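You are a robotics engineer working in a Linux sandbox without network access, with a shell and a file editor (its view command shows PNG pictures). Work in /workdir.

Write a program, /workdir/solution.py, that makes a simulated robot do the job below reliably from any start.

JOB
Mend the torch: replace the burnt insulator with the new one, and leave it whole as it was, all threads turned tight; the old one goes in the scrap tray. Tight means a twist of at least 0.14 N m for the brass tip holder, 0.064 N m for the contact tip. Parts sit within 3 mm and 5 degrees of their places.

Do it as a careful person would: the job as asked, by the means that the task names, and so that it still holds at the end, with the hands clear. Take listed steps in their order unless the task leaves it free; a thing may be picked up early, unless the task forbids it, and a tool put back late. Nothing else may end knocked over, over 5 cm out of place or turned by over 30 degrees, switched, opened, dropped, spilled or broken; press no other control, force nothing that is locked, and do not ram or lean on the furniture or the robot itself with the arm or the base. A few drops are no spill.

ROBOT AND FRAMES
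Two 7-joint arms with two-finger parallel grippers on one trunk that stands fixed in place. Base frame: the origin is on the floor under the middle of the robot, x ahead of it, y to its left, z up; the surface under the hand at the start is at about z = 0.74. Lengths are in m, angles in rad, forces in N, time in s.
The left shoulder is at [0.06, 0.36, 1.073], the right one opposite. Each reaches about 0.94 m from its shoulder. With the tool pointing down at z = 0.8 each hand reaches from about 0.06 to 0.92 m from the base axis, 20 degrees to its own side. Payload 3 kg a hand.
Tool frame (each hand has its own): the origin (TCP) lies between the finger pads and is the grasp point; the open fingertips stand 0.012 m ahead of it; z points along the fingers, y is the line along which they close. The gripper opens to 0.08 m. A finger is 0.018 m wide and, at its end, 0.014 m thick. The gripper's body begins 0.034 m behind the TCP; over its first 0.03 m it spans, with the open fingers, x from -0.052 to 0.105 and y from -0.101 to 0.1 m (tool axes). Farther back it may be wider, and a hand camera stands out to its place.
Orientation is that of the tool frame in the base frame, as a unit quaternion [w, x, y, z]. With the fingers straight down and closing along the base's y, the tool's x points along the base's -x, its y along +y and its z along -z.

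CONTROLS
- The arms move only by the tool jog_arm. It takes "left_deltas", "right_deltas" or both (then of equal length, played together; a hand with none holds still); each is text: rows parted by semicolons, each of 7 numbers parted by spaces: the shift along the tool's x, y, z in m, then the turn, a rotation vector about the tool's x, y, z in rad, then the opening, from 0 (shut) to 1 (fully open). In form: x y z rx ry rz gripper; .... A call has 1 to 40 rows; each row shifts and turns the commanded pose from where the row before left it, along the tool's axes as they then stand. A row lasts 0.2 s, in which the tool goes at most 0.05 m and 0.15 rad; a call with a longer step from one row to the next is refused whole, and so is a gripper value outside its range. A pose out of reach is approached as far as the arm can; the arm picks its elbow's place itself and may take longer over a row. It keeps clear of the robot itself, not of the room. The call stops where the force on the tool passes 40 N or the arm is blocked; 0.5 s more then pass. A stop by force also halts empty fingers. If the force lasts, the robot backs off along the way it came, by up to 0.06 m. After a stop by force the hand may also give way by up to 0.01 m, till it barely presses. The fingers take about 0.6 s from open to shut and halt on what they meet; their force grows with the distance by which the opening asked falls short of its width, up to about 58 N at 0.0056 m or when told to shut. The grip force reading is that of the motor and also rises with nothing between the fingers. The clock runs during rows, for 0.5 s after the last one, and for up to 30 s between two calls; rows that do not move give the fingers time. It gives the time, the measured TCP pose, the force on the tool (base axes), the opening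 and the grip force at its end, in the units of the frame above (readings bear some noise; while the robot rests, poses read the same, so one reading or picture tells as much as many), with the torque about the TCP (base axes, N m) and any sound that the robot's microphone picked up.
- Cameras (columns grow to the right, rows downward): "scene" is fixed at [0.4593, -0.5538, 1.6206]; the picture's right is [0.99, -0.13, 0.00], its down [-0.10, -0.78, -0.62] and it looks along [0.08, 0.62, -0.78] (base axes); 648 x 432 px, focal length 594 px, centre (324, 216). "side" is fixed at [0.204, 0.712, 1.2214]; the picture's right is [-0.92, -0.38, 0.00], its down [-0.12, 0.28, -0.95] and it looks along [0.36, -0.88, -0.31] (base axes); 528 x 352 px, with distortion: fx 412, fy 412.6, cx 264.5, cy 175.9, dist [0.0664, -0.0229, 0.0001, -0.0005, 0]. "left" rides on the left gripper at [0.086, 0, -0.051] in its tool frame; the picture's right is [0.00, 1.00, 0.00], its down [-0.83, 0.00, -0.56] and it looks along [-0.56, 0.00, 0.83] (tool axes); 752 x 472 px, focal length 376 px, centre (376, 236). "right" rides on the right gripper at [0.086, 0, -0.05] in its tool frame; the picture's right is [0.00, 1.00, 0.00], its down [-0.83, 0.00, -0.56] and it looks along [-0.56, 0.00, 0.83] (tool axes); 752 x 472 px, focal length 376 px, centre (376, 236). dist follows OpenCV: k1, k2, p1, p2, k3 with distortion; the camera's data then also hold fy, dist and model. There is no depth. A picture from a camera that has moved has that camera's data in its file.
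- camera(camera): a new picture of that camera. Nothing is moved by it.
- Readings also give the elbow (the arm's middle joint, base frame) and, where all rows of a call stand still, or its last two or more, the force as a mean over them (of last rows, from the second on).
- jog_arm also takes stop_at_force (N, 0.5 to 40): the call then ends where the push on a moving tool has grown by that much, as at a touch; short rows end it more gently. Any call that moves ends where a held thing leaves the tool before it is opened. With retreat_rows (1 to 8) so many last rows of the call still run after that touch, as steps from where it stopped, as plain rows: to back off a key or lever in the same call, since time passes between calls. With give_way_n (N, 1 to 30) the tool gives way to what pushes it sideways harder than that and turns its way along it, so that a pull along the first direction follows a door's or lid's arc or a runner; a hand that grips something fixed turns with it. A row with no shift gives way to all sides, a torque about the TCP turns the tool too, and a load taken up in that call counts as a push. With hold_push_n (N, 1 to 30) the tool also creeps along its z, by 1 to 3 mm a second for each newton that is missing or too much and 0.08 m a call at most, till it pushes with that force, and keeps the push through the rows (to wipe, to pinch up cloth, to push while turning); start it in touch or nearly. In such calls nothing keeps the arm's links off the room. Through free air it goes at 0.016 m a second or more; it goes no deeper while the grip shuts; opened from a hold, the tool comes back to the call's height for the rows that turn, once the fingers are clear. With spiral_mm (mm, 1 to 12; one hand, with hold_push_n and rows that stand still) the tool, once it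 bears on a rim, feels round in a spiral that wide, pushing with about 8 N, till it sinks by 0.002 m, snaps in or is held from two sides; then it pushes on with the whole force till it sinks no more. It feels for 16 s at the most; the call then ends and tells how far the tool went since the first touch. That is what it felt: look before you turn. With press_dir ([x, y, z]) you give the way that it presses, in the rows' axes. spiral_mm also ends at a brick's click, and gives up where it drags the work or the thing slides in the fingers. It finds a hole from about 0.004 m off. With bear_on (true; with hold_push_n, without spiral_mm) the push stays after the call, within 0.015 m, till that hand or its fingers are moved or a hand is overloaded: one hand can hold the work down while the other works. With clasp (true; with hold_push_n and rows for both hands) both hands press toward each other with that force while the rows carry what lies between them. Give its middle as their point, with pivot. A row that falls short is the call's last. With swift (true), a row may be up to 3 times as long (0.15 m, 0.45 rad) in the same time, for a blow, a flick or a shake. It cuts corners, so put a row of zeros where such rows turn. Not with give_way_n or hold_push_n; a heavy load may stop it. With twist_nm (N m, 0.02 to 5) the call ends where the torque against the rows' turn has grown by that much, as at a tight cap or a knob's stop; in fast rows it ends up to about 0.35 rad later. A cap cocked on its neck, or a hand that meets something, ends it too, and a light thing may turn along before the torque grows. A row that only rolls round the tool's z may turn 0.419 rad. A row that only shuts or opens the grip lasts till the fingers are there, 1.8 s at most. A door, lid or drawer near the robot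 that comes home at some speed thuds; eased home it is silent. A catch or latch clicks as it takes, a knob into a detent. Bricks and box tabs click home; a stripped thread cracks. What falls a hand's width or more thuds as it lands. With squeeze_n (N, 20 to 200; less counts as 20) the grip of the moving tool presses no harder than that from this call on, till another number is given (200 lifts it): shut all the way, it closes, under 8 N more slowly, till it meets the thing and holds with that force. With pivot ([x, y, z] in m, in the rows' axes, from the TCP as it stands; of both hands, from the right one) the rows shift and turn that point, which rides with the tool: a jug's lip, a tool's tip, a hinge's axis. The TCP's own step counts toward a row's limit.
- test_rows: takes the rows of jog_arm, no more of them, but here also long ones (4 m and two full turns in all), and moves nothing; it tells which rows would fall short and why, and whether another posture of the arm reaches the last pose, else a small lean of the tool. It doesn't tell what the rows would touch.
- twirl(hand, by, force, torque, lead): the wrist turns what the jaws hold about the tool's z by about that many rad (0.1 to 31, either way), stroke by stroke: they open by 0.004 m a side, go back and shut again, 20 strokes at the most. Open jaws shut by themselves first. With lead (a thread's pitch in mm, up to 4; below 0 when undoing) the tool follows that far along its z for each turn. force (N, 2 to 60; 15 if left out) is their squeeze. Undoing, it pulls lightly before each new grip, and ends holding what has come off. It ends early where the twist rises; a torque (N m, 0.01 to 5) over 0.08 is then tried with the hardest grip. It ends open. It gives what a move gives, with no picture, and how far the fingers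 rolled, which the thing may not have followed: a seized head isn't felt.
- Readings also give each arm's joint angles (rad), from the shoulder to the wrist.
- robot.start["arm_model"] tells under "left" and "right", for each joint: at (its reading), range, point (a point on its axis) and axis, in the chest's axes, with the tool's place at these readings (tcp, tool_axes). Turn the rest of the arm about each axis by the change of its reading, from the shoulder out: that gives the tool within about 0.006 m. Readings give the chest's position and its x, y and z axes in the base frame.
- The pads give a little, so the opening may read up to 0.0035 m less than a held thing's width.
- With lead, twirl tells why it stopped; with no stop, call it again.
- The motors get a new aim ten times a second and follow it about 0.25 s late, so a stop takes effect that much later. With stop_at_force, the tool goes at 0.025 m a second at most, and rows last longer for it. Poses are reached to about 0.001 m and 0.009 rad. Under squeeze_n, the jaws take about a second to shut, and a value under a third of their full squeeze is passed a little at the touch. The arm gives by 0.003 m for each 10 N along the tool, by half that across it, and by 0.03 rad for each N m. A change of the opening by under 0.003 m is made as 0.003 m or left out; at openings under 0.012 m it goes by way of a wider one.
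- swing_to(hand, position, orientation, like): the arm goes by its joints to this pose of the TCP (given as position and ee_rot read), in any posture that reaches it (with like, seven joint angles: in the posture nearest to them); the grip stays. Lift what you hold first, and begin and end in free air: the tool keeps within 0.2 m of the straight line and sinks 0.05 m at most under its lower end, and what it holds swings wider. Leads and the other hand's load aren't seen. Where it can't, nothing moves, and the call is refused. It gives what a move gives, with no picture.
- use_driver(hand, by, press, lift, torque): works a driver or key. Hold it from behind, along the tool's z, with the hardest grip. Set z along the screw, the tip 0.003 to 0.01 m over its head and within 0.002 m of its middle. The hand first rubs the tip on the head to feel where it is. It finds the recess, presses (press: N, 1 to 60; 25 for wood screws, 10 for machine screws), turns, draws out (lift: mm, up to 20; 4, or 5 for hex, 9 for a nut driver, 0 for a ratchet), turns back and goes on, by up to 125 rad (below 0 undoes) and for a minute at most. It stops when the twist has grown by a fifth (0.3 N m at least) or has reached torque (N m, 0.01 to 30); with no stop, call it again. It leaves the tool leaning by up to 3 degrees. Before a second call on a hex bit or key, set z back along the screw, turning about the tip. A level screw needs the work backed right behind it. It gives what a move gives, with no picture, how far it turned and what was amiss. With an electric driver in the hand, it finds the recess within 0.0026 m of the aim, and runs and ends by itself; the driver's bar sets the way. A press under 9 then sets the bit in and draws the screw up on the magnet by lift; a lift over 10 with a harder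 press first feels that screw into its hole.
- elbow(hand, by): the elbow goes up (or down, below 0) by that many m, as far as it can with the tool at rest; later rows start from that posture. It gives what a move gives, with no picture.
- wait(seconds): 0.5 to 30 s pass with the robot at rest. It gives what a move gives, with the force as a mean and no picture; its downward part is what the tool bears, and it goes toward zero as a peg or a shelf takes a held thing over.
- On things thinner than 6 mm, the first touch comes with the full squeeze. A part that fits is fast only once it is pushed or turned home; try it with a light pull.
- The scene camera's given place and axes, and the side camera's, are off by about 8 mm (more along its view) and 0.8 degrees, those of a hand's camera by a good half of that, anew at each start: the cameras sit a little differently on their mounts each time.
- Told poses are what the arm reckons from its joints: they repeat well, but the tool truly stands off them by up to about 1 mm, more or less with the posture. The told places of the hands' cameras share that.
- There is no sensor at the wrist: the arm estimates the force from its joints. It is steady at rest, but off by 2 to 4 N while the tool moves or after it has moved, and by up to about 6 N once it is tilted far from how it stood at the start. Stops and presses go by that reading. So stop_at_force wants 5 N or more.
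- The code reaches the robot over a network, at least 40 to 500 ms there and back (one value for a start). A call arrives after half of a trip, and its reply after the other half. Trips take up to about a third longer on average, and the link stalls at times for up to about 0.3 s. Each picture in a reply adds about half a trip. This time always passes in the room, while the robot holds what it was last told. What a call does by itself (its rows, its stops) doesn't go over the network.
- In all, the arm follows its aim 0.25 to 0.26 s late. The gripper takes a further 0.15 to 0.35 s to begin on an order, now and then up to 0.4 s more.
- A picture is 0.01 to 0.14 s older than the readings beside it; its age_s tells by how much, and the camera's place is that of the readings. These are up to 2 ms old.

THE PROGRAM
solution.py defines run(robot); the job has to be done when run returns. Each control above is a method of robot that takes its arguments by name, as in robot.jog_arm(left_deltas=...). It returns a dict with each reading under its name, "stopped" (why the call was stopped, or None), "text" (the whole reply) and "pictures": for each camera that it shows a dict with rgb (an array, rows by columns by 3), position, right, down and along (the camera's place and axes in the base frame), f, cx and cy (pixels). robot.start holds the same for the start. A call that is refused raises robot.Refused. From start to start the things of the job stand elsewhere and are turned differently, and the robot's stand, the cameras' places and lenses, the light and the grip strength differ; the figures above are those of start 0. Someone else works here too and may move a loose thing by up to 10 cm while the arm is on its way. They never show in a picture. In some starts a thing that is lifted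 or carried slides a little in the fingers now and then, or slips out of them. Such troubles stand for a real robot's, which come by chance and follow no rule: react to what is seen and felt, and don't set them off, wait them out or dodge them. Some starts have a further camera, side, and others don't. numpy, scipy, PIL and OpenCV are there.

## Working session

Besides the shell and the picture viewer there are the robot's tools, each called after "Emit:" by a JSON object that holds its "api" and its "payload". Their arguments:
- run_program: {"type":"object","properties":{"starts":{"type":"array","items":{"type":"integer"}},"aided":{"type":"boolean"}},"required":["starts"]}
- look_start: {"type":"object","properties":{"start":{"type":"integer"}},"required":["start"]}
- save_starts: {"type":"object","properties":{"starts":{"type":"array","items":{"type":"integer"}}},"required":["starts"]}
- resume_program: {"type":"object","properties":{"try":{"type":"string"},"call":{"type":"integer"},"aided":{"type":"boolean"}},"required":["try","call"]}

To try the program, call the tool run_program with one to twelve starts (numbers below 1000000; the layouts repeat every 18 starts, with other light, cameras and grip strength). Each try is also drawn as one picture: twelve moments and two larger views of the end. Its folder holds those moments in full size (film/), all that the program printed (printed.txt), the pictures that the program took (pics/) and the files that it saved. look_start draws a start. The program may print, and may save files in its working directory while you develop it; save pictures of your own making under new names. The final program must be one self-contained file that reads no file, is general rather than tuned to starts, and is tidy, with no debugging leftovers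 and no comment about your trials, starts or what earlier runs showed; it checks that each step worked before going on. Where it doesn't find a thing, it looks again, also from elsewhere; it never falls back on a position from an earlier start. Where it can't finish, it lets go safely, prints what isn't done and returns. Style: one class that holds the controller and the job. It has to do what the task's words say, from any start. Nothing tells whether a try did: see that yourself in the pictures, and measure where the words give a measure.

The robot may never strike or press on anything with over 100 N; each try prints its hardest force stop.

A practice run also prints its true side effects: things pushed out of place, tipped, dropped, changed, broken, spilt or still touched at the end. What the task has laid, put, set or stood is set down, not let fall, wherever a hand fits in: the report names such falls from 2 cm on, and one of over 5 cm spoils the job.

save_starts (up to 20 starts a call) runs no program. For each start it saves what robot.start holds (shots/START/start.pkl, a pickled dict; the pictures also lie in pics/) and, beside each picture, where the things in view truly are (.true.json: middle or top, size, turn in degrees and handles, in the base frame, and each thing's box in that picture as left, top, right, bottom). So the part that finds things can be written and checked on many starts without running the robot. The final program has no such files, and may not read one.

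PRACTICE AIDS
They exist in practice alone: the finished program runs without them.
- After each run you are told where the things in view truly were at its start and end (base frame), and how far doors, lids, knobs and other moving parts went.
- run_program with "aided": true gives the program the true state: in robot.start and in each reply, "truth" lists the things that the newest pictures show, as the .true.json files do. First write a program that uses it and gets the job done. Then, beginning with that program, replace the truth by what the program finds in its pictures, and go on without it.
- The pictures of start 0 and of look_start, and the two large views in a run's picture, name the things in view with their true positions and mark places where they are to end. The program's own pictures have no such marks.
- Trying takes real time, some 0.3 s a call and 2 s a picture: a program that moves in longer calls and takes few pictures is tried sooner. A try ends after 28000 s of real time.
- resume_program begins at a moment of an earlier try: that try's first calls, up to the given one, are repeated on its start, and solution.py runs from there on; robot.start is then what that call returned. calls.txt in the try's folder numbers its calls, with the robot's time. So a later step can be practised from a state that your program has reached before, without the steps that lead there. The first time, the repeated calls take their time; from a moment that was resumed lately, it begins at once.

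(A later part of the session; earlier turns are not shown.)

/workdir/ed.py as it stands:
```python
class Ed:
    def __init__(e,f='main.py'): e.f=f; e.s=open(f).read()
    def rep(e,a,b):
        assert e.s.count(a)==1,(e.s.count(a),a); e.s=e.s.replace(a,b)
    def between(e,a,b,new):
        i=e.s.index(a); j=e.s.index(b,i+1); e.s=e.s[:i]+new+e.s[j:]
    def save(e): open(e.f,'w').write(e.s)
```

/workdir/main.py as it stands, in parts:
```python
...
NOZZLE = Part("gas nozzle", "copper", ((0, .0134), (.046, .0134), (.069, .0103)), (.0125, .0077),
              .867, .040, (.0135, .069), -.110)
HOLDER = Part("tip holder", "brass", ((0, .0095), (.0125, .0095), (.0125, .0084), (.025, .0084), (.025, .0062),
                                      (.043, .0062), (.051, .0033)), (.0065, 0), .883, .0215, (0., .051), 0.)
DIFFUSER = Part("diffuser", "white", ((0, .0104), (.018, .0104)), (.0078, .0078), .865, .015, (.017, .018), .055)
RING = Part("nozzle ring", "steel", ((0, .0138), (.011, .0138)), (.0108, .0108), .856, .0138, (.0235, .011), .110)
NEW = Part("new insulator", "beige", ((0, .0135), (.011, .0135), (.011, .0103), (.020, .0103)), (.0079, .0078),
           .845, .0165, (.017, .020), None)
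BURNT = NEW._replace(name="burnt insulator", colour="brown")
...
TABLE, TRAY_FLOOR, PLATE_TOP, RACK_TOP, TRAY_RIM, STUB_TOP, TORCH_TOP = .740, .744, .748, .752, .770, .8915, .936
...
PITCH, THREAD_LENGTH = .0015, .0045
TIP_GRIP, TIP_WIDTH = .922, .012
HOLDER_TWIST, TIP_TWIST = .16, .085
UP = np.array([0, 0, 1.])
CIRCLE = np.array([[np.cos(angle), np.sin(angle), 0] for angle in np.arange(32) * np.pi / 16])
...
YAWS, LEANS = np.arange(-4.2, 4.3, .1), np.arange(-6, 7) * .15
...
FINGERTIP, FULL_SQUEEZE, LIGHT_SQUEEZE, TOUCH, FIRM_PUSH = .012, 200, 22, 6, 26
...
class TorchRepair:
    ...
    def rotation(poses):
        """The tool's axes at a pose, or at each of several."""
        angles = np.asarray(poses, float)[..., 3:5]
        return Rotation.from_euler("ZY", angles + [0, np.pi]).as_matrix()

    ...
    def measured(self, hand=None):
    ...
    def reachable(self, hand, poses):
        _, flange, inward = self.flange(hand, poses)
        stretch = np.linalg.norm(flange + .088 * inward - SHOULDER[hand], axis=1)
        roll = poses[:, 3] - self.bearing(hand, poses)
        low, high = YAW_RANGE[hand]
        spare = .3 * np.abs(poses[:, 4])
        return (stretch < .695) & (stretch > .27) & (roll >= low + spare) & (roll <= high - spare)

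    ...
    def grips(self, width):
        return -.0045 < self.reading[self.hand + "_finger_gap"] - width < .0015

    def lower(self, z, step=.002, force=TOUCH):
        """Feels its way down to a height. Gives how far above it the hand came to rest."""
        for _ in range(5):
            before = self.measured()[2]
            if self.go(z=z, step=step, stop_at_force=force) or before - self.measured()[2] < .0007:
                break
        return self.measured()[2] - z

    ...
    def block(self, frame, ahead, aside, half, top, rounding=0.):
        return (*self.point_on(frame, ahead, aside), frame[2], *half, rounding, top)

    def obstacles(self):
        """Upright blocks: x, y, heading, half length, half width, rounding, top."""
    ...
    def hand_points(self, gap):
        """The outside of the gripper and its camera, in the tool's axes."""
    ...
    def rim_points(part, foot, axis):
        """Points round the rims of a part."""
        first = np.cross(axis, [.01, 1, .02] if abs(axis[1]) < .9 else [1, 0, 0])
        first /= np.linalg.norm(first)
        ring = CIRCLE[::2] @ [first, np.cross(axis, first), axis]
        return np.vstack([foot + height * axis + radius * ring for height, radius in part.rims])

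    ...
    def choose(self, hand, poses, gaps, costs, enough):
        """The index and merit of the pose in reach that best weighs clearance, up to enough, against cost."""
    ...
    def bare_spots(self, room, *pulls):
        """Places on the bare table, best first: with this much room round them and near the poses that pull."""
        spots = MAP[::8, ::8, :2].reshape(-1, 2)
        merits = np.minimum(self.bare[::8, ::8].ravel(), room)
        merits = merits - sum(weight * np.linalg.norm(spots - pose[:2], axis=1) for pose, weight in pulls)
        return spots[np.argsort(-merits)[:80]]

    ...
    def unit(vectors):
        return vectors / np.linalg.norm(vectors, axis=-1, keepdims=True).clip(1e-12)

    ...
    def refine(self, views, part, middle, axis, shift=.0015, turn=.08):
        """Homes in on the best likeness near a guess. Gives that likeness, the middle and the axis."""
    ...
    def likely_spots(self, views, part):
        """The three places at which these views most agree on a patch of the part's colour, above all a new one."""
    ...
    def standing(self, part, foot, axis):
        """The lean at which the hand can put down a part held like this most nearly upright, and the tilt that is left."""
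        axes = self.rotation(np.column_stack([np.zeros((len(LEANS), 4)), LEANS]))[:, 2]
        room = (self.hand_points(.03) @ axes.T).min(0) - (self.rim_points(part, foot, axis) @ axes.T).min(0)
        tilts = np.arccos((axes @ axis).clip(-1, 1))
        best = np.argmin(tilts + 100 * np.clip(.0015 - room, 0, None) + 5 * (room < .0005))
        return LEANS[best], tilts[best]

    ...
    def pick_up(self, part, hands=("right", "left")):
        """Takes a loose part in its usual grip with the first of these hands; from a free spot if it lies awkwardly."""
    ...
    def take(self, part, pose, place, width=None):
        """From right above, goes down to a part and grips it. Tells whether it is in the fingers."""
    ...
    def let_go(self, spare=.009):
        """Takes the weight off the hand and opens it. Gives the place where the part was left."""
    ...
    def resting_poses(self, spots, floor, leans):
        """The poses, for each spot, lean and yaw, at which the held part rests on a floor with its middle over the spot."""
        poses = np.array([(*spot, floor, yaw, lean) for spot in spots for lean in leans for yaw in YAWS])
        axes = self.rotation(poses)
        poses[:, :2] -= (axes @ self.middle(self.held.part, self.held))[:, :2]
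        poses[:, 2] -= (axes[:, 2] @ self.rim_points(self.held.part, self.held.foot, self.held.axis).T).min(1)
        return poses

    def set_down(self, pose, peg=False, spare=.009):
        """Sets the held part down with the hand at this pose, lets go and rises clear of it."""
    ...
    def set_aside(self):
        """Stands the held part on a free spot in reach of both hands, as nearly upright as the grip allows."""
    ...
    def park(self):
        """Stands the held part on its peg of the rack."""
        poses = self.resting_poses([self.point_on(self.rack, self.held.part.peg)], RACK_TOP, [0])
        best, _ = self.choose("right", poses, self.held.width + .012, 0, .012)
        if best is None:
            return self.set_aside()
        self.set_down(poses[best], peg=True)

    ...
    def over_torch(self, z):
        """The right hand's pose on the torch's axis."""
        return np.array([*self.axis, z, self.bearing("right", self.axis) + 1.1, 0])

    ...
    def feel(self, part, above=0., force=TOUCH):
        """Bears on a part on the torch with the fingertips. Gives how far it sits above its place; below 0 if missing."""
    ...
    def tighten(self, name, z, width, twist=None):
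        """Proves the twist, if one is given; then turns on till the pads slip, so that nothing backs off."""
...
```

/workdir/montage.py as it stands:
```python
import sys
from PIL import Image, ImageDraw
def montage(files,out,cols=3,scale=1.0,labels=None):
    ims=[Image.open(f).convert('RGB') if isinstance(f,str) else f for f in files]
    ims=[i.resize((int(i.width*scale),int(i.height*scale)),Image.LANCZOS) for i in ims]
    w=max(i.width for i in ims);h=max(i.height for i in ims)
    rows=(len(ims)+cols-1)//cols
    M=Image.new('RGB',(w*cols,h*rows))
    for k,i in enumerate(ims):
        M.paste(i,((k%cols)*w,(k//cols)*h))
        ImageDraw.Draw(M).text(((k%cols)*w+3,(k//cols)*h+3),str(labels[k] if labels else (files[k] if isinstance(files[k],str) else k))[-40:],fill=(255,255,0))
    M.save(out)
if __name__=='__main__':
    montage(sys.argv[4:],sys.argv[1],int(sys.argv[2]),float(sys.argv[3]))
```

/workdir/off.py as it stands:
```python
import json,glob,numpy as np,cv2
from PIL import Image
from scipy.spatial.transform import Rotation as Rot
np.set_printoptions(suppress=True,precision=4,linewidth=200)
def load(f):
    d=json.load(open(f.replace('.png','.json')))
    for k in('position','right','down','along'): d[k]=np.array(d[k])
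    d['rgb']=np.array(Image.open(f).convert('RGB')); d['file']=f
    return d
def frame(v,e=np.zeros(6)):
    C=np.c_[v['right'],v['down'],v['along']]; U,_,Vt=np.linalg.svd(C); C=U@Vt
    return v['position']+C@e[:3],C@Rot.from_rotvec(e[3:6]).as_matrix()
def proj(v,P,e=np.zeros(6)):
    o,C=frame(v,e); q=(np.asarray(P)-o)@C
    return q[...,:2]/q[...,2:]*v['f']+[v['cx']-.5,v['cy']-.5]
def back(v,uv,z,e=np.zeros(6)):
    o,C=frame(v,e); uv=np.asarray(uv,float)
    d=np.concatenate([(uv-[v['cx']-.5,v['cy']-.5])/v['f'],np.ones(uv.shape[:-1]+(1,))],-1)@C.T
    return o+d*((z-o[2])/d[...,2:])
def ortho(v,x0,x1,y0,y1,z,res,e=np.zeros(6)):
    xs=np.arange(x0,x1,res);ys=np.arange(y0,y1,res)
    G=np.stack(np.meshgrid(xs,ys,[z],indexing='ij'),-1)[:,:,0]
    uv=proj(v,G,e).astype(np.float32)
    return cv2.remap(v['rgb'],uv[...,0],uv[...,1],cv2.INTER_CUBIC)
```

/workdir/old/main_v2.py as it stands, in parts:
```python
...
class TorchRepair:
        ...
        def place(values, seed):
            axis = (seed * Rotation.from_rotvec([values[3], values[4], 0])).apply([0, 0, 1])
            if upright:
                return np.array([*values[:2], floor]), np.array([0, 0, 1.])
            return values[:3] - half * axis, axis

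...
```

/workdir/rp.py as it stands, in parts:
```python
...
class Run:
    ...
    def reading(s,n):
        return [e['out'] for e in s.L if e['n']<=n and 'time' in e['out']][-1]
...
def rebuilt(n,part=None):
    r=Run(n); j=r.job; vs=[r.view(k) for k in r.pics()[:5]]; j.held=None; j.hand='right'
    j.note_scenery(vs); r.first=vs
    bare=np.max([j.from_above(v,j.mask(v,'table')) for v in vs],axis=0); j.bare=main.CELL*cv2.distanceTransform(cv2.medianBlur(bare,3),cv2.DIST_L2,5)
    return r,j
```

```bash
cd /workdir; cp main.py old/main_v3.py; cat > e1.py <<'E'
from ed import Ed
e=Ed()
e.rep("(.0078, .0078), .865, .015,", "(.0078, .0078), .865, .016,")
e.rep("(.0108, .0108), .856, .0138,", "(.0108, .0108), .856, .0148,")
e.rep("        self.calibrated = set()\n", "")
e.rep("        self.stem = TORCH_TOP\n", "        self.stem, self.sag = TORCH_TOP, 0.\n")
e.rep('''        shifts = np.einsum("nij,ni->nj", axes[:-1], np.diff(path[:, :3], axis=0))
''','''        shifts, goal[:3] = [], start[:3]
        for row_axes, point in zip(axes, path[1:, :3]):
            shifts.append(((point - goal[:3]) @ row_axes).round(4))  # The robot takes shifts in whole tenths of a mm.
            goal[:3] += row_axes @ shifts[-1]
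''')
e.rep('''        """After a stop the robot's own aim is not known exactly: gives it the present one again, in free air."""
        if not self.aim_is_exact[self.hand]:
            pose = self.aim[self.hand]
''','''        """Gives the robot the present aim again, in free air, where a stop or a limit has left it with another."""
        pose = self.aim[self.hand]
        if not self.aim_is_exact[self.hand] or np.abs(self.measured() - pose)[:3].max() > .0013:
''')
e.rep('''                if np.linalg.norm(self.measured()[:3] - end[:3]) > .003:
                    self.aim_is_exact[self.hand] = False
''','')
e.rep('''        if self.reading[self.hand + "_finger_gap"] < max(.004, 2 * part.rims[-1][1] - .004):
''','''        if self.reading[self.hand + "_finger_gap"] < max(.004, min(self.held.width, 2 * part.rims[-1][1]) - .005):
''')
e.rep('''    def grips(self, width):
        return -.0045 < self.reading[self.hand + "_finger_gap"] - width < .0015
''','''    def grips(self, width, slack=SLACK):
        return width - slack < self.reading[self.hand + "_finger_gap"] < width + .0015
''')
e.rep("FINGERTIP, FULL_SQUEEZE, LIGHT_SQUEEZE, TOUCH, FIRM_PUSH = .012, 200, 22, 6, 26",
      "FINGERTIP, SLACK, FULL_SQUEEZE, LIGHT_SQUEEZE, TOUCH, FIRM_PUSH = .012, .0045, 200, 22, 6, 26")
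e.rep('''                       for ahead in (-.018, .121) for aside in (-.038, .038)]
''','''                       for ahead in (-.018, .121) for aside in (-.038, .038)]
            blocks += [self.block(self.rack, ahead, -.012, (0, 0), RACK_TOP + .003, .004) for ahead in (-.082, .082)]
''')
e.between('''        """Points round the rims of a part."""''','''    def room(''','''        """Rings of points all along a part."""
        first = np.cross(axis, [.01, 1, .02] if abs(axis[1]) < .9 else [1, 0, 0])
        first /= np.linalg.norm(first)
        ring = CIRCLE[::2] @ [first, np.cross(axis, first), axis]
        rims = np.vstack([np.linspace(low, high, int((high[0] - low[0]) / .008) + 2)
                          for low, high in zip(part.rims, part.rims[1:])])
        return np.vstack([foot + height * axis + radius * ring for height, radius in np.unique(rims, axis=0)])

''')
e.rep('''            self.scenery["label"] = [(*centre, np.radians(angle), size[0] / 2, size[1] / 2, .004, TABLE + .015)]
''','''            self.scenery["label"] = [(*centre, np.radians(angle), size[0] / 2, size[1] / 2, .003, TABLE + .007),
                                     (*centre, 0, 0, 0, .016, TABLE + .014)]
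''')
e.rep('''        self.places[NEW] = SimpleNamespace(foot=next(self.likely_spots(views, NEW)), axis=UP)
''','''        self.places[NEW] = SimpleNamespace(foot=next(self.likely_spots(views, NEW)), axis=UP)
        self.sag = np.clip(self.feel(NOZZLE), -.002, .003)
''')
e.rep('''        """Finds the torch and the rack, first roughly, then to a fraction of a millimetre."""''',
      '''        """Finds the torch and the rack, roughly and then exactly; feels by how much the arm's heights are off there."""''')
e.rep("< TABLE - .003] = -1","< TABLE - .005] = -1")
e.between('''        floor = min((TABLE, TRAY_FLOOR''','''    # ------------------------------------------------------------------ loose parts''','''        upright = axis[2] > np.cos(.12)
        if upright:
            _, middle, axis = self.refine(views, part, middle, UP, .001, 0)
        lowest = self.rim_points(part, middle - half * axis, axis)[:, 2].min()
        floors = [TABLE] + [block[6] for block in self.obstacles()
                            if self.room(np.array([[*middle[:2], block[6] - .0005]]), [block])[0] < .002]
        step = min(np.array(floors) - lowest, key=abs)
        rests = -.0045 < step
        return SimpleNamespace(foot=middle - half * axis + rests * step * UP, axis=axis, upright=upright and rests,
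                               likeness=likeness)

''')
e.between('''    def standing(''','''    def pick_up(''','''    def standing(self, part, foot, axis):
        """The lean at which to put down a part held like this, upright or else lying; and how far that is from upright."""
        axes = self.rotation(np.column_stack([np.zeros((len(LEANS), 4)), LEANS]))[:, 2]
        room = (self.hand_points(.03) @ axes.T).min(0) - (self.rim_points(part, foot, axis) @ axes.T).min(0)
        tilts = np.arccos((axes @ axis).clip(-1, 1))
        topples = tilts > .7 * np.arctan2(self.width(part), part.rims[-1][0])
        tilts[topples] = .8 + np.abs(tilts[topples] - np.pi / 2) / 2
        best = np.argmin(tilts + 100 * np.clip(.0015 - room, 0, None) + 5 * (room < .0005))
        return LEANS[best], tilts[best]

    def square_grasps(self, part, place):
        """Grasps across the part's axis, each as pose, finger gap, cost, width, slack and whether it is the usual one."""
        across = np.arctan2(place.axis[1], place.axis[0])
        groups = [YAWS] if abs(place.axis[2]) > np.cos(.2) else [[across + turns * np.pi] for turns in range(-2, 3)]
        for yaws, lean in product(groups, LEANS):
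            axes = self.rotation([(0, 0, 0, yaw, lean) for yaw in yaws])
            axis = self.unit(place.axis @ axes[0] * [1, 0, 1])
            holds = [(foot, width, .003 + cost + .003 * abs(lean) + .01 * self.standing(part, foot, axis)[1])
                     for foot, width, cost in self.holds(part, axis)]
            if place.upright and lean == 0:
                holds.append((part.grip * UP, self.width(part), 0))
            for (foot, width, cost), (spare, penalty) in product(holds, ((.012, 0), (.007, .002), (.004, .005))):
                for yaw, position in zip(yaws, place.foot - axes @ foot):
                    yield *position, yaw, lean, round(width + spare, 3), cost + penalty, width, SLACK, cost == 0

    def rough_grasps(self, part, place):
        """Grasps from any side, in which the part may turn: good only to get it out of a tight corner."""
        middle = self.middle(part, place)
        points = self.rim_points(part, place.foot, place.axis) - middle
        for yaw, lean, depth in product(YAWS, LEANS[::3], (.007, .010)):
            axes = self.rotation((0, 0, 0, yaw, lean))
            local = points @ axes
            sides = local[np.abs(local[:, 0]) < .011, 1]
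            position, width = middle + axes @ [0, (sides.min() + sides.max()) / 2, -depth], np.ptp(sides)
            gap = np.ceil(width / .003 + 1.7) * .003
            if gap <= .08:
                yield *position, yaw, lean, gap, .008 + depth + .003 * abs(lean), width, width - .007, False

    def plan_grasp(self, part, place, hands):
        """The hand, pose, finger gap and width with which to take a loose part; `plain` if that is its usual grip."""
        options = np.array([*self.square_grasps(part, place), *self.rough_grasps(part, place)])
        for pose in self.missed:
            options[(np.abs(options[:, :5] - pose) < (.02, .02, .02, .35, .2)).all(1), 6] += .004
        plans = []
        for rank, hand in enumerate(hands):
            best, merit = self.choose(hand, options[:, :5], options[:, 5], options[:, 6] + .004 * rank, .006)
            if best is not None:
                gap, _, width, slack, plain = options[best, 5:]
                plans.append(SimpleNamespace(hand=hand, pose=options[best, :5], gap=gap, width=width, slack=slack,
                                             plain=plain, merit=merit))
        if not plans:
            raise RuntimeError(f"the {part.name} lies where no hand can take it")
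        return max(plans, key=lambda plan: plan.merit)

''')
e.rep("if self.take(part, plan.pose, place, plan.width):","if self.take(part, plan.pose, place, plan.width, plan.slack):")
e.rep("def take(self, part, pose, place, width=None):","def take(self, part, pose, place, width=None, slack=SLACK):")
e.rep('''            if self.grips(width):
                self.held = SimpleNamespace(part=part, width=width,''','''            if self.grips(width, slack):
                width = min(width, self.reading[self.hand + "_finger_gap"] + .003)
                self.held = SimpleNamespace(part=part, width=width,''')
e.between('''    def set_aside(''','''    def park(''','''    def set_aside(self):
        """Stands the held part on a free spot in reach of both hands; or lays it there, its top toward the robot."""
        spots = self.bare_spots(.11, (self.aim[self.hand], .1), ((.45, -.05), .15))
        poses = np.column_stack([spots, np.tile([TABLE, 0, 0], (len(spots), 1))])
        spots = spots[self.reachable("left", poses) & self.reachable("right", poses)][::4]
        lean, _ = self.standing(self.held.part, self.held.foot, self.held.axis)
        poses = self.resting_poses(spots, TABLE, [lean])
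        costs = np.arange(len(poses)) // len(YAWS) * .0005 + .003 * (self.rotation(poses) @ self.held.axis)[:, 0]
        best, _ = self.choose(self.hand, poses, self.held.width + .012, costs, .01)
        if best is None:
            raise RuntimeError(f"there is no room to set the {self.held.part.name} down")
        self.set_down(poses[best])

''')
# heights on the torch
e.rep('''    @staticmethod
    def top_under(part):''','''    def home(self, part):
        """The height of a part's foot on the torch, as the right arm reckons it."""
        return part.home + self.sag

    @staticmethod
    def top_under(part):''')
e.rep("offset = self.lower(part.home + height + FINGERTIP - depth, force=force) - depth","offset = self.lower(self.home(part) + height + FINGERTIP - depth, force=force) - depth")
e.rep("        foot = part.home + offset\n","        foot = self.home(part) + offset\n")
e.rep("loose = max(foot, HOLDER.home + THREAD_LENGTH)","loose = max(foot, self.home(HOLDER) + THREAD_LENGTH)")
e.rep("z = HOLDER.home + THREAD_LENGTH + HOLDER.grip - .0015","z = self.home(HOLDER) + THREAD_LENGTH + HOLDER.grip - .0015")
e.rep("pose = self.over_torch(part.home + THREAD_LENGTH * (part is HOLDER))","pose = self.over_torch(self.home(part) + THREAD_LENGTH * (part is HOLDER))")
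e.between('''            self.tighten(part.name, part.home + part.grip, self.width(part), HOLDER_TWIST)''','''        else:
            self.let_go()''','''            self.tighten(part.name, self.home(part) + part.grip, self.width(part), HOLDER_TWIST)
            self.tighten("contact tip", self.home(part) + TIP_GRIP, TIP_WIDTH, TIP_TWIST)
            self.tighten(part.name, self.home(part) + part.grip, self.width(part))
''')
e.rep("TIP_GRIP, TIP_WIDTH = .922, .012","TIP_GRIP, TIP_WIDTH = .039, .012")
e.save()
E
python3 e1.py; cat t12.py; grep -n "part.home\|HOLDER.home" main.py
```

```text
from rp import *
from main import *
import time
for run,foot in (('19.10',(.7913,-.054,.74)),('19.9',(.7986,-.0316,.74)),('19.4',(.6942,-.1706,.748)),('19.17',(.6008,.1152,.74))):
    r,j=rebuilt(run); b=j.scenery['leaflet'][0]; print(run,j.point_on(b[:3],-.15),b[2],b[4]); j.stem=STUB_TOP
    for p in PARKED: j.places[p]=SimpleNamespace(foot=np.r_[j.point_on(j.rack,p.peg),RACK_TOP],axis=UP)
    pl=SimpleNamespace(foot=np.array(foot),axis=UP,upright=True)
    for hands in(['right'],['left']):
        t=time.time()
        try: print(j.plan_grasp(NEW,pl,hands),time.time()-t)
        except RuntimeError as e: print(e,time.time()-t)
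1059:        return part.home + self.sag
1081:        top = max(part.home + part.rims[-1][0] + above, STUB_TOP)
1141:        self.hover(HOLDER.home + THREAD_LENGTH + HOLDER.rims[-1][0], .028)
1177:        self.carry(pose + [0, 0, self.top_under(part) + .02 - part.home, 0, 0])
```

```bash
cd /workdir; python3 - <<'E'
from ed import Ed
e=Ed(); e.rep("rests = -.0045 < step","rests = abs(step) < .005"); e.save()
E
cat > t12.py <<'E'
from rp import *
from main import *
import time
U=TorchRepair.unit
for run,part,mid,axis in (('20.9',BURNT,(.6793,.0557,.7516),(.52,.793,-.316)),('20.10',HOLDER,(.491,-.0559,.7488),(.1535,.9857,-.0697)),
   ('20.10',HOLDER,(.608,-.37,.7488),(0,1,-.0697)),('20.10',NOZZLE,(.602,-.37,.7534),(0,1,0)),('20.10',DIFFUSER,(.64,-.22,.7504),(1,0,0)),('20.10',NOZZLE,(.64,-.22,.7534),(1,0,0)),('20.10',RING,(.68,-.185,.7535),(0,0,1))):
    r,j=rebuilt(run); j.stem=j.top_under(part); axis=U(np.array(axis,float))
    pl=SimpleNamespace(foot=np.array(mid)-axis*part.rims[-1][0]/2,axis=axis,upright=axis[2]>.99)
    t=time.time()
    try: print(part.name,j.plan_grasp(part,pl,['right','left']),round(time.time()-t,1))
    except RuntimeError as e: print(e,time.time()-t)
E
python3 t12.py | sed 's/np.float64//g; s/namespace//; s/array//g'
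```

```text
burnt insulator (hand='right', pose=([0.6782, 0.0554, 0.7586, 1.8   , 0.    ]), gap=(0.039), width=(0.0310310281505864), slack=(0.0240310281505864), plain=(0.0), merit=(-0.013810476971229146)) 3.0
tip holder (hand='right', pose=([ 0.491 , -0.0559,  0.7558,  1.4163,  0.    ]), gap=(0.029), width=(0.0168), slack=(0.0045), plain=(0.0), merit=(-0.004672835512601314)) 5.9
the tip holder lies where no hand can take it 4.662703990936279
gas nozzle (hand='right', pose=([ 0.602 , -0.37  ,  0.7604, -0.    ,  0.    ]), gap=(0.075), width=(0.06900000000000031), slack=(0.06200000000000031), plain=(0.0), merit=(-0.009887956086101608)) 4.6
diffuser (hand='right', pose=([ 0.64  , -0.22  ,  0.7574,  1.6   ,  0.    ]), gap=(0.024), width=(0.018599553485029587), slack=(0.011599553485029588), plain=(0.0), merit=(-0.013820319483765574)) 2.0
gas nozzle (hand='right', pose=([ 0.604 , -0.22  ,  0.7597,  0.    , -0.45  ]), gap=(0.039), width=(0.0268), slack=(0.0045), plain=(0.0), merit=(-0.010177918835165237)) 4.7
nozzle ring (hand='right', pose=([ 0.6792, -0.1879,  0.7648,  1.3   , -0.45  ]), gap=(0.04), width=(0.0276), slack=(0.0045), plain=(0.0), merit=(-0.0030578097390911193)) 4.8
```

```bash
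cd /workdir; python3 - <<'E'
from ed import Ed
e=Ed()
e.rep("for yaw, lean, depth in product(YAWS, LEANS[::3], (.007, .010)):","for yaw, lean in product(YAWS, LEANS[::3]):")
e.between("            position, width = middle + axes @ [0, (sides.min()","    def plan_grasp(",'''            width = np.ptp(sides)
            gap = np.ceil(width / .003 + 1.7) * .003
            for depth, aside in product((.007, .010), (0, -.004, .004)) if gap <= .08 else ():
                position = middle + axes @ [aside, sides.min() + width / 2, -depth]
                yield *position, yaw, lean, gap, .008 + depth + .003 * abs(lean) + .3 * abs(aside), width, width - .007, False

''')
e.save()
E
python3 t12.py | sed 's/np.float64//g; s/namespace//; s/array//g' | cut -c1-170; cat main.py dev.py exp_slip.py > solution.py
```

```text
burnt insulator (hand='right', pose=([0.6791, 0.0515, 0.7586, 1.8   , 0.    ]), gap=(0.039), width=(0.0310310281505864), slack=(0.0240310281505864), plain=(0.0), merit=(-
tip holder (hand='right', pose=([ 0.491 , -0.0559,  0.7558,  1.4163,  0.    ]), gap=(0.029), width=(0.0168), slack=(0.0045), plain=(0.0), merit=(-0.004672835512601314)) 5
tip holder (hand='right', pose=([ 0.604 , -0.3702,  0.7558, -0.    ,  0.    ]), gap=(0.057), width=(0.051766569022610065), slack=(0.044766569022610066), plain=(0.0), meri
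gas nozzle (hand='right', pose=([ 0.602 , -0.37  ,  0.7604, -0.    ,  0.    ]), gap=(0.075), width=(0.06900000000000031), slack=(0.06200000000000031), plain=(0.0), merit=
diffuser (hand='right', pose=([ 0.6401, -0.224 ,  0.7574,  1.6   ,  0.    ]), gap=(0.024), width=(0.018599553485029587), slack=(0.011599553485029588), plain=(0.0), merit=
gas nozzle (hand='right', pose=([ 0.604 , -0.22  ,  0.7597,  0.    , -0.45  ]), gap=(0.039), width=(0.0268), slack=(0.0045), plain=(0.0), merit=(-0.010177918835165237)) 6
nozzle ring (hand='right', pose=([ 0.6792, -0.1879,  0.7648,  1.3   , -0.45  ]), gap=(0.04), width=(0.0276), slack=(0.0045), plain=(0.0), merit=(-0.0030578097390911193)) 
```

Emit:
{"api": "run_program", "payload": {"starts": [9,10,11,1,5,6,8,13], "aided": true}}

```text
start 9: the program ran to its end; ended at 1648 s after 781 calls; force stops 0; side effects: torch nozzle on the floor; picture: runs/021_start9/film.png
truly, at the start (base frame, m): new insulator middle [0.798, -0.033, 0.75], turned 134.0 degrees; steel nozzle ring middle [0.69, -0.15, 0.861], turned -90.0 degrees; contact tip middle [0.69, -0.15, 0.917], turned -90.0 degrees; gas nozzle middle [0.69, -0.15, 0.902], turned -90.0 degrees; burnt insulator middle [0.69, -0.15, 0.855], turned -90.0 degrees; torch scrap top [0.678, 0.132, 0.744], turned -76.0 degrees; scrap tray middle [0.678, 0.132, 0.755], turned -76.0 degrees
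truly, at the end (base frame, m): new insulator middle [0.69, -0.15, 0.855], turned 66.0 degrees; steel nozzle ring middle [0.69, -0.15, 0.861], turned -90.0 degrees; gas diffuser middle [0.69, -0.15, 0.874], turned -56.0 degrees; brass tip holder middle [0.69, -0.15, 0.895], turned -1.0 degrees; contact tip middle [0.69, -0.15, 0.917], turned -1.0 degrees; gas nozzle middle [0.902, 0.03, 0.014], turned 93.0 degrees; burnt insulator middle [0.681, 0.134, 0.754], turned -149.0 degrees; torch scrap top [0.678, 0.132, 0.744], turned -76.0 degrees
DROP 86 tip holder [ 0.6    -0.2082  0.9383]
  [87 t=168] set_down/carry/travel/go [] the held thing left the tool
Mishap: the tip holder slipped out of the fingers
DROP 137 diffuser [ 0.7078 -0.3019  0.7933]
  [138 t=274] set_down/carry/travel/go [] the held thing left the tool
Mishap: the diffuser slipped out of the fingers
DROP 208 burnt insulator [0.6518 0.0296 0.817 ]
  [209 t=412] scrap/carry/travel/go [] the held thing left the tool
Mishap: the burnt insulator slipped out of the fingers
DROP 263 new insulator [ 0.6652 -0.0362  0.7888]
  [264 t=526] set_down/carry/travel/go [] the held thing left the tool
Mishap: the new insulator slipped out of the fingers
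Mishap: the nozzle ring does not sit in its place
Mishap: the diffuser does not sit in its place
DROP 531 gas nozzle [ 0.6    -0.2085  1.0034]
  [532 t=1092] put_on/carry/travel/go [] the held thing left the tool
  [533 t=1094] carry/travel/go/jog ['heard: thud, thud'] 
Mishap: the gas nozzle slipped out of the fingers
  [559] REFUSED swing_to it found no way there; nothing moved
Mishap: the gas nozzle was not found
Mishap: the gas nozzle was not found
Mishap: the gas nozzle lies where no hand can take it
Mishap: the gas nozzle was not found
Stopped: the gas nozzle could not be brought to its place. Not done: put the gas nozzle back.
calls 770 time 1647.6 cpu 163

start 10: the program ran to its end; ended at 420 s after 201 calls; force stops 0; side effects: none; picture: runs/021_start10/film.png
truly, at the start (base frame, m): new insulator middle [0.75, -0.093, 0.755], turned -74.0 degrees; steel nozzle ring middle [0.64, -0.15, 0.861], turned -90.0 degrees; contact tip middle [0.64, -0.15, 0.917], turned -90.0 degrees; gas nozzle middle [0.64, -0.15, 0.902], turned -90.0 degrees; burnt insulator middle [0.64, -0.15, 0.855], turned -90.0 degrees; torch scrap top [0.554, 0.045, 0.744], turned 75.0 degrees; scrap tray middle [0.554, 0.045, 0.755], turned 75.0 degrees
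truly, at the end (base frame, m): new insulator middle [0.75, -0.093, 0.755], turned -74.0 degrees; steel nozzle ring middle [0.64, -0.15, 0.861], turned -90.0 degrees; gas diffuser middle [0.64, -0.15, 0.874], turned -90.0 degrees; brass tip holder middle [0.64, -0.15, 0.895], turned -90.0 degrees; contact tip middle [0.64, -0.15, 0.917], turned -90.0 degrees; gas nozzle middle [0.654, -0.221, 0.754], turned -90.0 degrees; burnt insulator middle [0.64, -0.15, 0.855], turned -90.0 degrees; torch scrap top [0.554, 0.045, 0.744], turned 75.0 degrees
DROP 45 gas nozzle [ 0.5738 -0.1938  0.9967]
  [46 t=82] set_down/carry/travel/go [] the held thing left the tool
Mishap: the gas nozzle slipped out of the fingers
  [79 t=155] run/recover/pick_up/go [] stopped in row 5 (right hand): the held thing left the tool; the commanded pose is now the measured one
Mishap: the gas nozzle slipped out of the fingers
  [122 t=252] run/recover/pick_up/go [] stopped in row 4 (right hand): the held thing left the tool; the commanded pose is now the measured one
Mishap: the gas nozzle slipped out of the fingers
  [155 t=327] run/recover/pick_up/go [] stopped in row 3 (right hand): the held thing left the tool; the commanded pose is now the measured one
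Mishap: the gas nozzle slipped out of the fingers
  [193 t=408] set_down/carry/travel/go [] stopped in row 1 (right hand): the held thing left the tool; the commanded pose is now the measured one
Mishap: the gas nozzle slipped out of the fingers
Stopped: the gas nozzle could not be brought to its place. Not done: take the gas nozzle off, take the tip holder off, take the diffuser off, take the nozzle ring off, scrap the burnt insulator, fit the new insulator, put the nozzle ring back, put the diffuser back, put the tip holder back, put the gas nozzle back.
calls 199 time 419.8 cpu 75

start 11: the program ran to its end; ended at 1547 s after 678 calls; force stops 0; side effects: none; picture: runs/021_start11/film.png
truly, at the start (base frame, m): new insulator middle [0.811, 0.055, 0.75], turned -80.0 degrees; steel nozzle ring middle [0.74, -0.2, 0.861], turned -90.0 degrees; contact tip middle [0.74, -0.2, 0.917], turned -90.0 degrees; gas nozzle middle [0.74, -0.2, 0.902], turned -90.0 degrees; burnt insulator middle [0.74, -0.2, 0.855], turned -90.0 degrees; torch scrap top [0.648, 0.049, 0.744], turned -87.0 degrees
truly, at the end (base frame, m): new insulator middle [0.74, -0.2, 0.855], turned 161.0 degrees; steel nozzle ring middle [0.742, -0.309, 0.757], turned -73.0 degrees; gas diffuser middle [0.741, -0.366, 0.761], turned -120.0 degrees; brass tip holder middle [0.74, -0.421, 0.764], turned -49.0 degrees; contact tip middle [0.74, -0.421, 0.786], turned -49.0 degrees; gas nozzle middle [0.739, -0.529, 0.786], turned -138.0 degrees; burnt insulator middle [0.649, 0.051, 0.754], turned 115.0 degrees; torch scrap top [0.648, 0.049, 0.744], turned -87.0 degrees
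DROP 125 nozzle ring [ 0.6477 -0.24    0.7915]
  [126 t=257] set_down/carry/travel/go [] the held thing left the tool
Mishap: the nozzle ring slipped out of the fingers
DROP 182 burnt insulator [0.6508 0.0504 0.8151]
  [183 t=372] scrap/carry/travel/go [] the held thing left the tool
Mishap: the burnt insulator slipped out of the fingers
Mishap: the new insulator does not sit in its place
  [295] REFUSED swing_to it found no way there; nothing moved
  [296] REFUSED swing_to it found no way there; nothing moved
  [442] REFUSED swing_to it found no way there; nothing moved
  [443] REFUSED swing_to it found no way there; nothing moved
Mishap: the new insulator could not be picked up
  [503] REFUSED swing_to it found no way there; nothing moved
  [504] REFUSED swing_to it found no way there; nothing moved
Mishap: the new insulator was not found
Mishap: the new insulator lies where no hand can take it
Mishap: the new insulator lies where no hand can take it
Stopped: the new insulator could not be brought to its place. Not done: fit the new insulator, put the nozzle ring back, put the diffuser back, put the tip holder back, put the gas nozzle back.
calls 668 time 1546.8 cpu 175

start 1: the program ran to its end; ended at 888 s after 464 calls; force stops 0; side effects: none; picture: runs/021_start1/film.png
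truly, at the start (base frame, m): new insulator middle [0.527, -0.018, 0.75], turned -104.0 degrees; steel nozzle ring middle [0.59, -0.1, 0.861], turned -90.0 degrees; contact tip middle [0.59, -0.1, 0.917], turned -90.0 degrees; gas nozzle middle [0.59, -0.1, 0.902], turned -90.0 degrees; burnt insulator middle [0.59, -0.1, 0.855], turned -90.0 degrees; torch scrap top [0.526, 0.153, 0.744], turned -80.0 degrees
truly, at the end (base frame, m): new insulator middle [0.59, -0.1, 0.855], turned -96.0 degrees; steel nozzle ring middle [0.59, -0.1, 0.861], turned -20.0 degrees; contact tip middle [0.59, -0.1, 0.917], turned -26.0 degrees; gas nozzle middle [0.59, -0.1, 0.901], turned -91.0 degrees; burnt insulator middle [0.526, 0.153, 0.754], turned -128.0 degrees; torch scrap top [0.526, 0.153, 0.744], turned -80.0 degrees
DROP 43 gas nozzle [ 0.5895 -0.0996  0.9649]
  [44 t=79] run/run/take_off/go [] the held thing left the tool
Mishap: the gas nozzle slipped out of the fingers
DROP 121 diffuser [ 0.5251 -0.1448  0.9322]
  [122 t=226] set_down/carry/travel/go [] the held thing left the tool
Mishap: the diffuser slipped out of the fingers
DROP 173 nozzle ring [ 0.5043 -0.1921  0.9323]
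  [174 t=328] set_down/carry/travel/go [] the held thing left the tool
Mishap: the nozzle ring slipped out of the fingers
  [226 t=423] scrap/carry/travel/go [] stopped in row 3 (right hand): the held thing left the tool; the commanded pose is now the measured one
Mishap: the burnt insulator slipped out of the fingers
The torch is mended and the burnt insulator is in the scrap tray.
calls 458 time 888.1 cpu 43

start 5: the program ran to its end; ended at 864 s after 436 calls; force stops 0; side effects: torch insulator on the floor; picture: runs/021_start5/film.png
truly, at the start (base frame, m): new insulator middle [0.417, -0.139, 0.75], turned 39.0 degrees; steel nozzle ring middle [0.59, -0.2, 0.861], turned -90.0 degrees; contact tip middle [0.59, -0.2, 0.917], turned -90.0 degrees; gas nozzle middle [0.59, -0.2, 0.902], turned -90.0 degrees; burnt insulator middle [0.59, -0.2, 0.855], turned -90.0 degrees; torch scrap top [0.687, 0.05, 0.744], turned -47.0 degrees
truly, at the end (base frame, m): new insulator middle [0.496, 0.837, 0.014], turned 80.0 degrees; steel nozzle ring middle [0.59, -0.31, 0.757], turned -95.0 degrees; gas diffuser middle [0.59, -0.365, 0.761], turned -124.0 degrees; brass tip holder middle [0.591, -0.42, 0.764], turned -57.0 degrees; contact tip middle [0.591, -0.42, 0.786], turned -57.0 degrees; gas nozzle middle [0.59, -0.53, 0.786], turned -141.0 degrees; burnt insulator middle [0.688, 0.05, 0.754], turned -107.0 degrees; torch scrap top [0.687, 0.05, 0.744], turned -47.0 degrees
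DROP 90 tip holder [ 0.5889 -0.4203  0.7897]
DROP 171 new insulator [ 0.589  -0.2005  0.9284]
  [172 t=297] put_on/carry/travel/go [] the held thing left the tool
  [173 t=300] carry/travel/go/jog ['heard: thud'] 
Mishap: the new insulator slipped out of the fingers
Mishap: the new insulator lies where no hand can take it
Mishap: the new insulator lies where no hand can take it
Mishap: the new insulator was not found
Mishap: the new insulator lies where no hand can take it
Stopped: the new insulator could not be brought to its place. Not done: fit the new insulator, put the nozzle ring back, put the diffuser back, put the tip holder back, put the gas nozzle back.
calls 432 time 864.3 cpu 129

start 6: the program ran to its end; ended at 938 s after 476 calls; force stops 0; side effects: none; picture: runs/021_start6/film.png
truly, at the start (base frame, m): new insulator middle [0.589, -0.106, 0.75], turned 4.0 degrees; steel nozzle ring middle [0.64, -0.2, 0.861], turned -90.0 degrees; contact tip middle [0.64, -0.2, 0.917], turned -90.0 degrees; gas nozzle middle [0.64, -0.2, 0.902], turned -90.0 degrees; burnt insulator middle [0.64, -0.2, 0.855], turned -90.0 degrees; torch scrap top [0.714, 0.102, 0.744], turned -66.0 degrees; scrap tray middle [0.714, 0.102, 0.755], turned -66.0 degrees
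truly, at the end (base frame, m): new insulator middle [0.64, -0.2, 0.855], turned 13.0 degrees; steel nozzle ring middle [0.64, -0.2, 0.861], turned -91.0 degrees; contact tip middle [0.64, -0.2, 0.917], turned -28.0 degrees; gas nozzle middle [0.64, -0.2, 0.901], turned 71.0 degrees; burnt insulator middle [0.716, 0.102, 0.754], turned -106.0 degrees; torch scrap top [0.714, 0.102, 0.744], turned -66.0 degrees
DROP 43 gas nozzle [ 0.6393 -0.1996  0.9788]
  [44 t=80] run/run/take_off/go [] the held thing left the tool
Mishap: the gas nozzle slipped out of the fingers
DROP 163 burnt insulator [ 0.5518 -0.2559  0.8456]
  [164 t=295] scrap/carry/travel/go [] the held thing left the tool
Mishap: the burnt insulator slipped out of the fingers
DROP 370 gas nozzle [ 0.7282 -0.3199  0.9425]
  [371 t=713] put_on/carry/travel/go [] the held thing left the tool
Mishap: the gas nozzle slipped out of the fingers
The torch is mended and the burnt insulator is in the scrap tray.
calls 470 time 937.8 cpu 65

start 8: the program ran to its end; ended at 875 s after 426 calls; force stops 0; side effects: none; picture: runs/021_start8/film.png
truly, at the start (base frame, m): new insulator middle [0.48, -0.103, 0.75], turned -26.0 degrees; steel nozzle ring middle [0.64, -0.15, 0.861], turned -90.0 degrees; contact tip middle [0.64, -0.15, 0.917], turned -90.0 degrees; gas nozzle middle [0.64, -0.15, 0.902], turned -90.0 degrees; burnt insulator middle [0.64, -0.15, 0.855], turned -90.0 degrees; torch scrap top [0.551, 0.011, 0.744], turned -107.0 degrees; scrap tray middle [0.551, 0.011, 0.755], turned -107.0 degrees
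truly, at the end (base frame, m): new insulator middle [0.64, -0.15, 0.855], turned -18.0 degrees; steel nozzle ring middle [0.64, -0.15, 0.861], turned -91.0 degrees; contact tip middle [0.64, -0.15, 0.917], turned -6.0 degrees; gas nozzle middle [0.64, -0.15, 0.901], turned -90.0 degrees; burnt insulator middle [0.551, 0.013, 0.754], turned -30.0 degrees; torch scrap top [0.551, 0.012, 0.744], turned -107.0 degrees
DROP 84 tip holder [ 0.5522 -0.2078  0.9378]
  [85 t=169] set_down/carry/travel/go [] the held thing left the tool
Mishap: the tip holder slipped out of the fingers
DROP 169 burnt insulator [ 0.6401 -0.1495  0.8819]
  [170 t=336] run/run/take_off/go [] the held thing left the tool
Mishap: the burnt insulator slipped out of the fingers
DROP 259 diffuser [ 0.7277 -0.2566  0.9298]
  [260 t=516] put_on/carry/travel/go [] the held thing left the tool
Mishap: the diffuser slipped out of the fingers
The torch is mended and the burnt insulator is in the scrap tray.
calls 420 time 875.1 cpu 35

start 13: the program ran to its end; ended at 816 s after 425 calls; force stops 0; side effects: none; picture: runs/021_start13/film.png
truly, at the start (base frame, m): new insulator middle [0.56, 0.028, 0.75], turned 100.0 degrees; steel nozzle ring middle [0.64, -0.1, 0.861], turned -90.0 degrees; contact tip middle [0.64, -0.1, 0.917], turned -90.0 degrees; gas nozzle middle [0.64, -0.1, 0.902], turned -90.0 degrees; burnt insulator middle [0.64, -0.1, 0.855], turned -90.0 degrees; torch scrap top [0.613, 0.186, 0.744], turned -82.0 degrees; scrap tray middle [0.613, 0.186, 0.755], turned -82.0 degrees
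truly, at the end (base frame, m): new insulator middle [0.64, -0.099, 0.855], turned 106.0 degrees; steel nozzle ring middle [0.641, -0.099, 0.861], turned -92.0 degrees; contact tip middle [0.64, -0.1, 0.917], turned -8.0 degrees; gas nozzle middle [0.64, -0.1, 0.901], turned -90.0 degrees; burnt insulator middle [0.611, 0.187, 0.754], turned -149.0 degrees; torch scrap top [0.614, 0.186, 0.744], turned -82.0 degrees
DROP 85 tip holder [ 0.5519 -0.1602  0.8   ]
  [86 t=157] set_down/carry/travel/go [] the held thing left the tool
Mishap: the right hand met something on its way
  [88 t=161] run/run/back_off/go [] stopped in row 3 (right hand): the held thing left the tool; the commanded pose is now the measured one
Mishap: the tip holder slipped out of the fingers
DROP 136 diffuser [ 0.7108 -0.1862  0.9326]
  [137 t=259] set_down/carry/travel/go [] the held thing left the tool
Mishap: the diffuser slipped out of the fingers
The torch is mended and the burnt insulator is in the scrap tray.
calls 421 time 816.3 cpu 45
```

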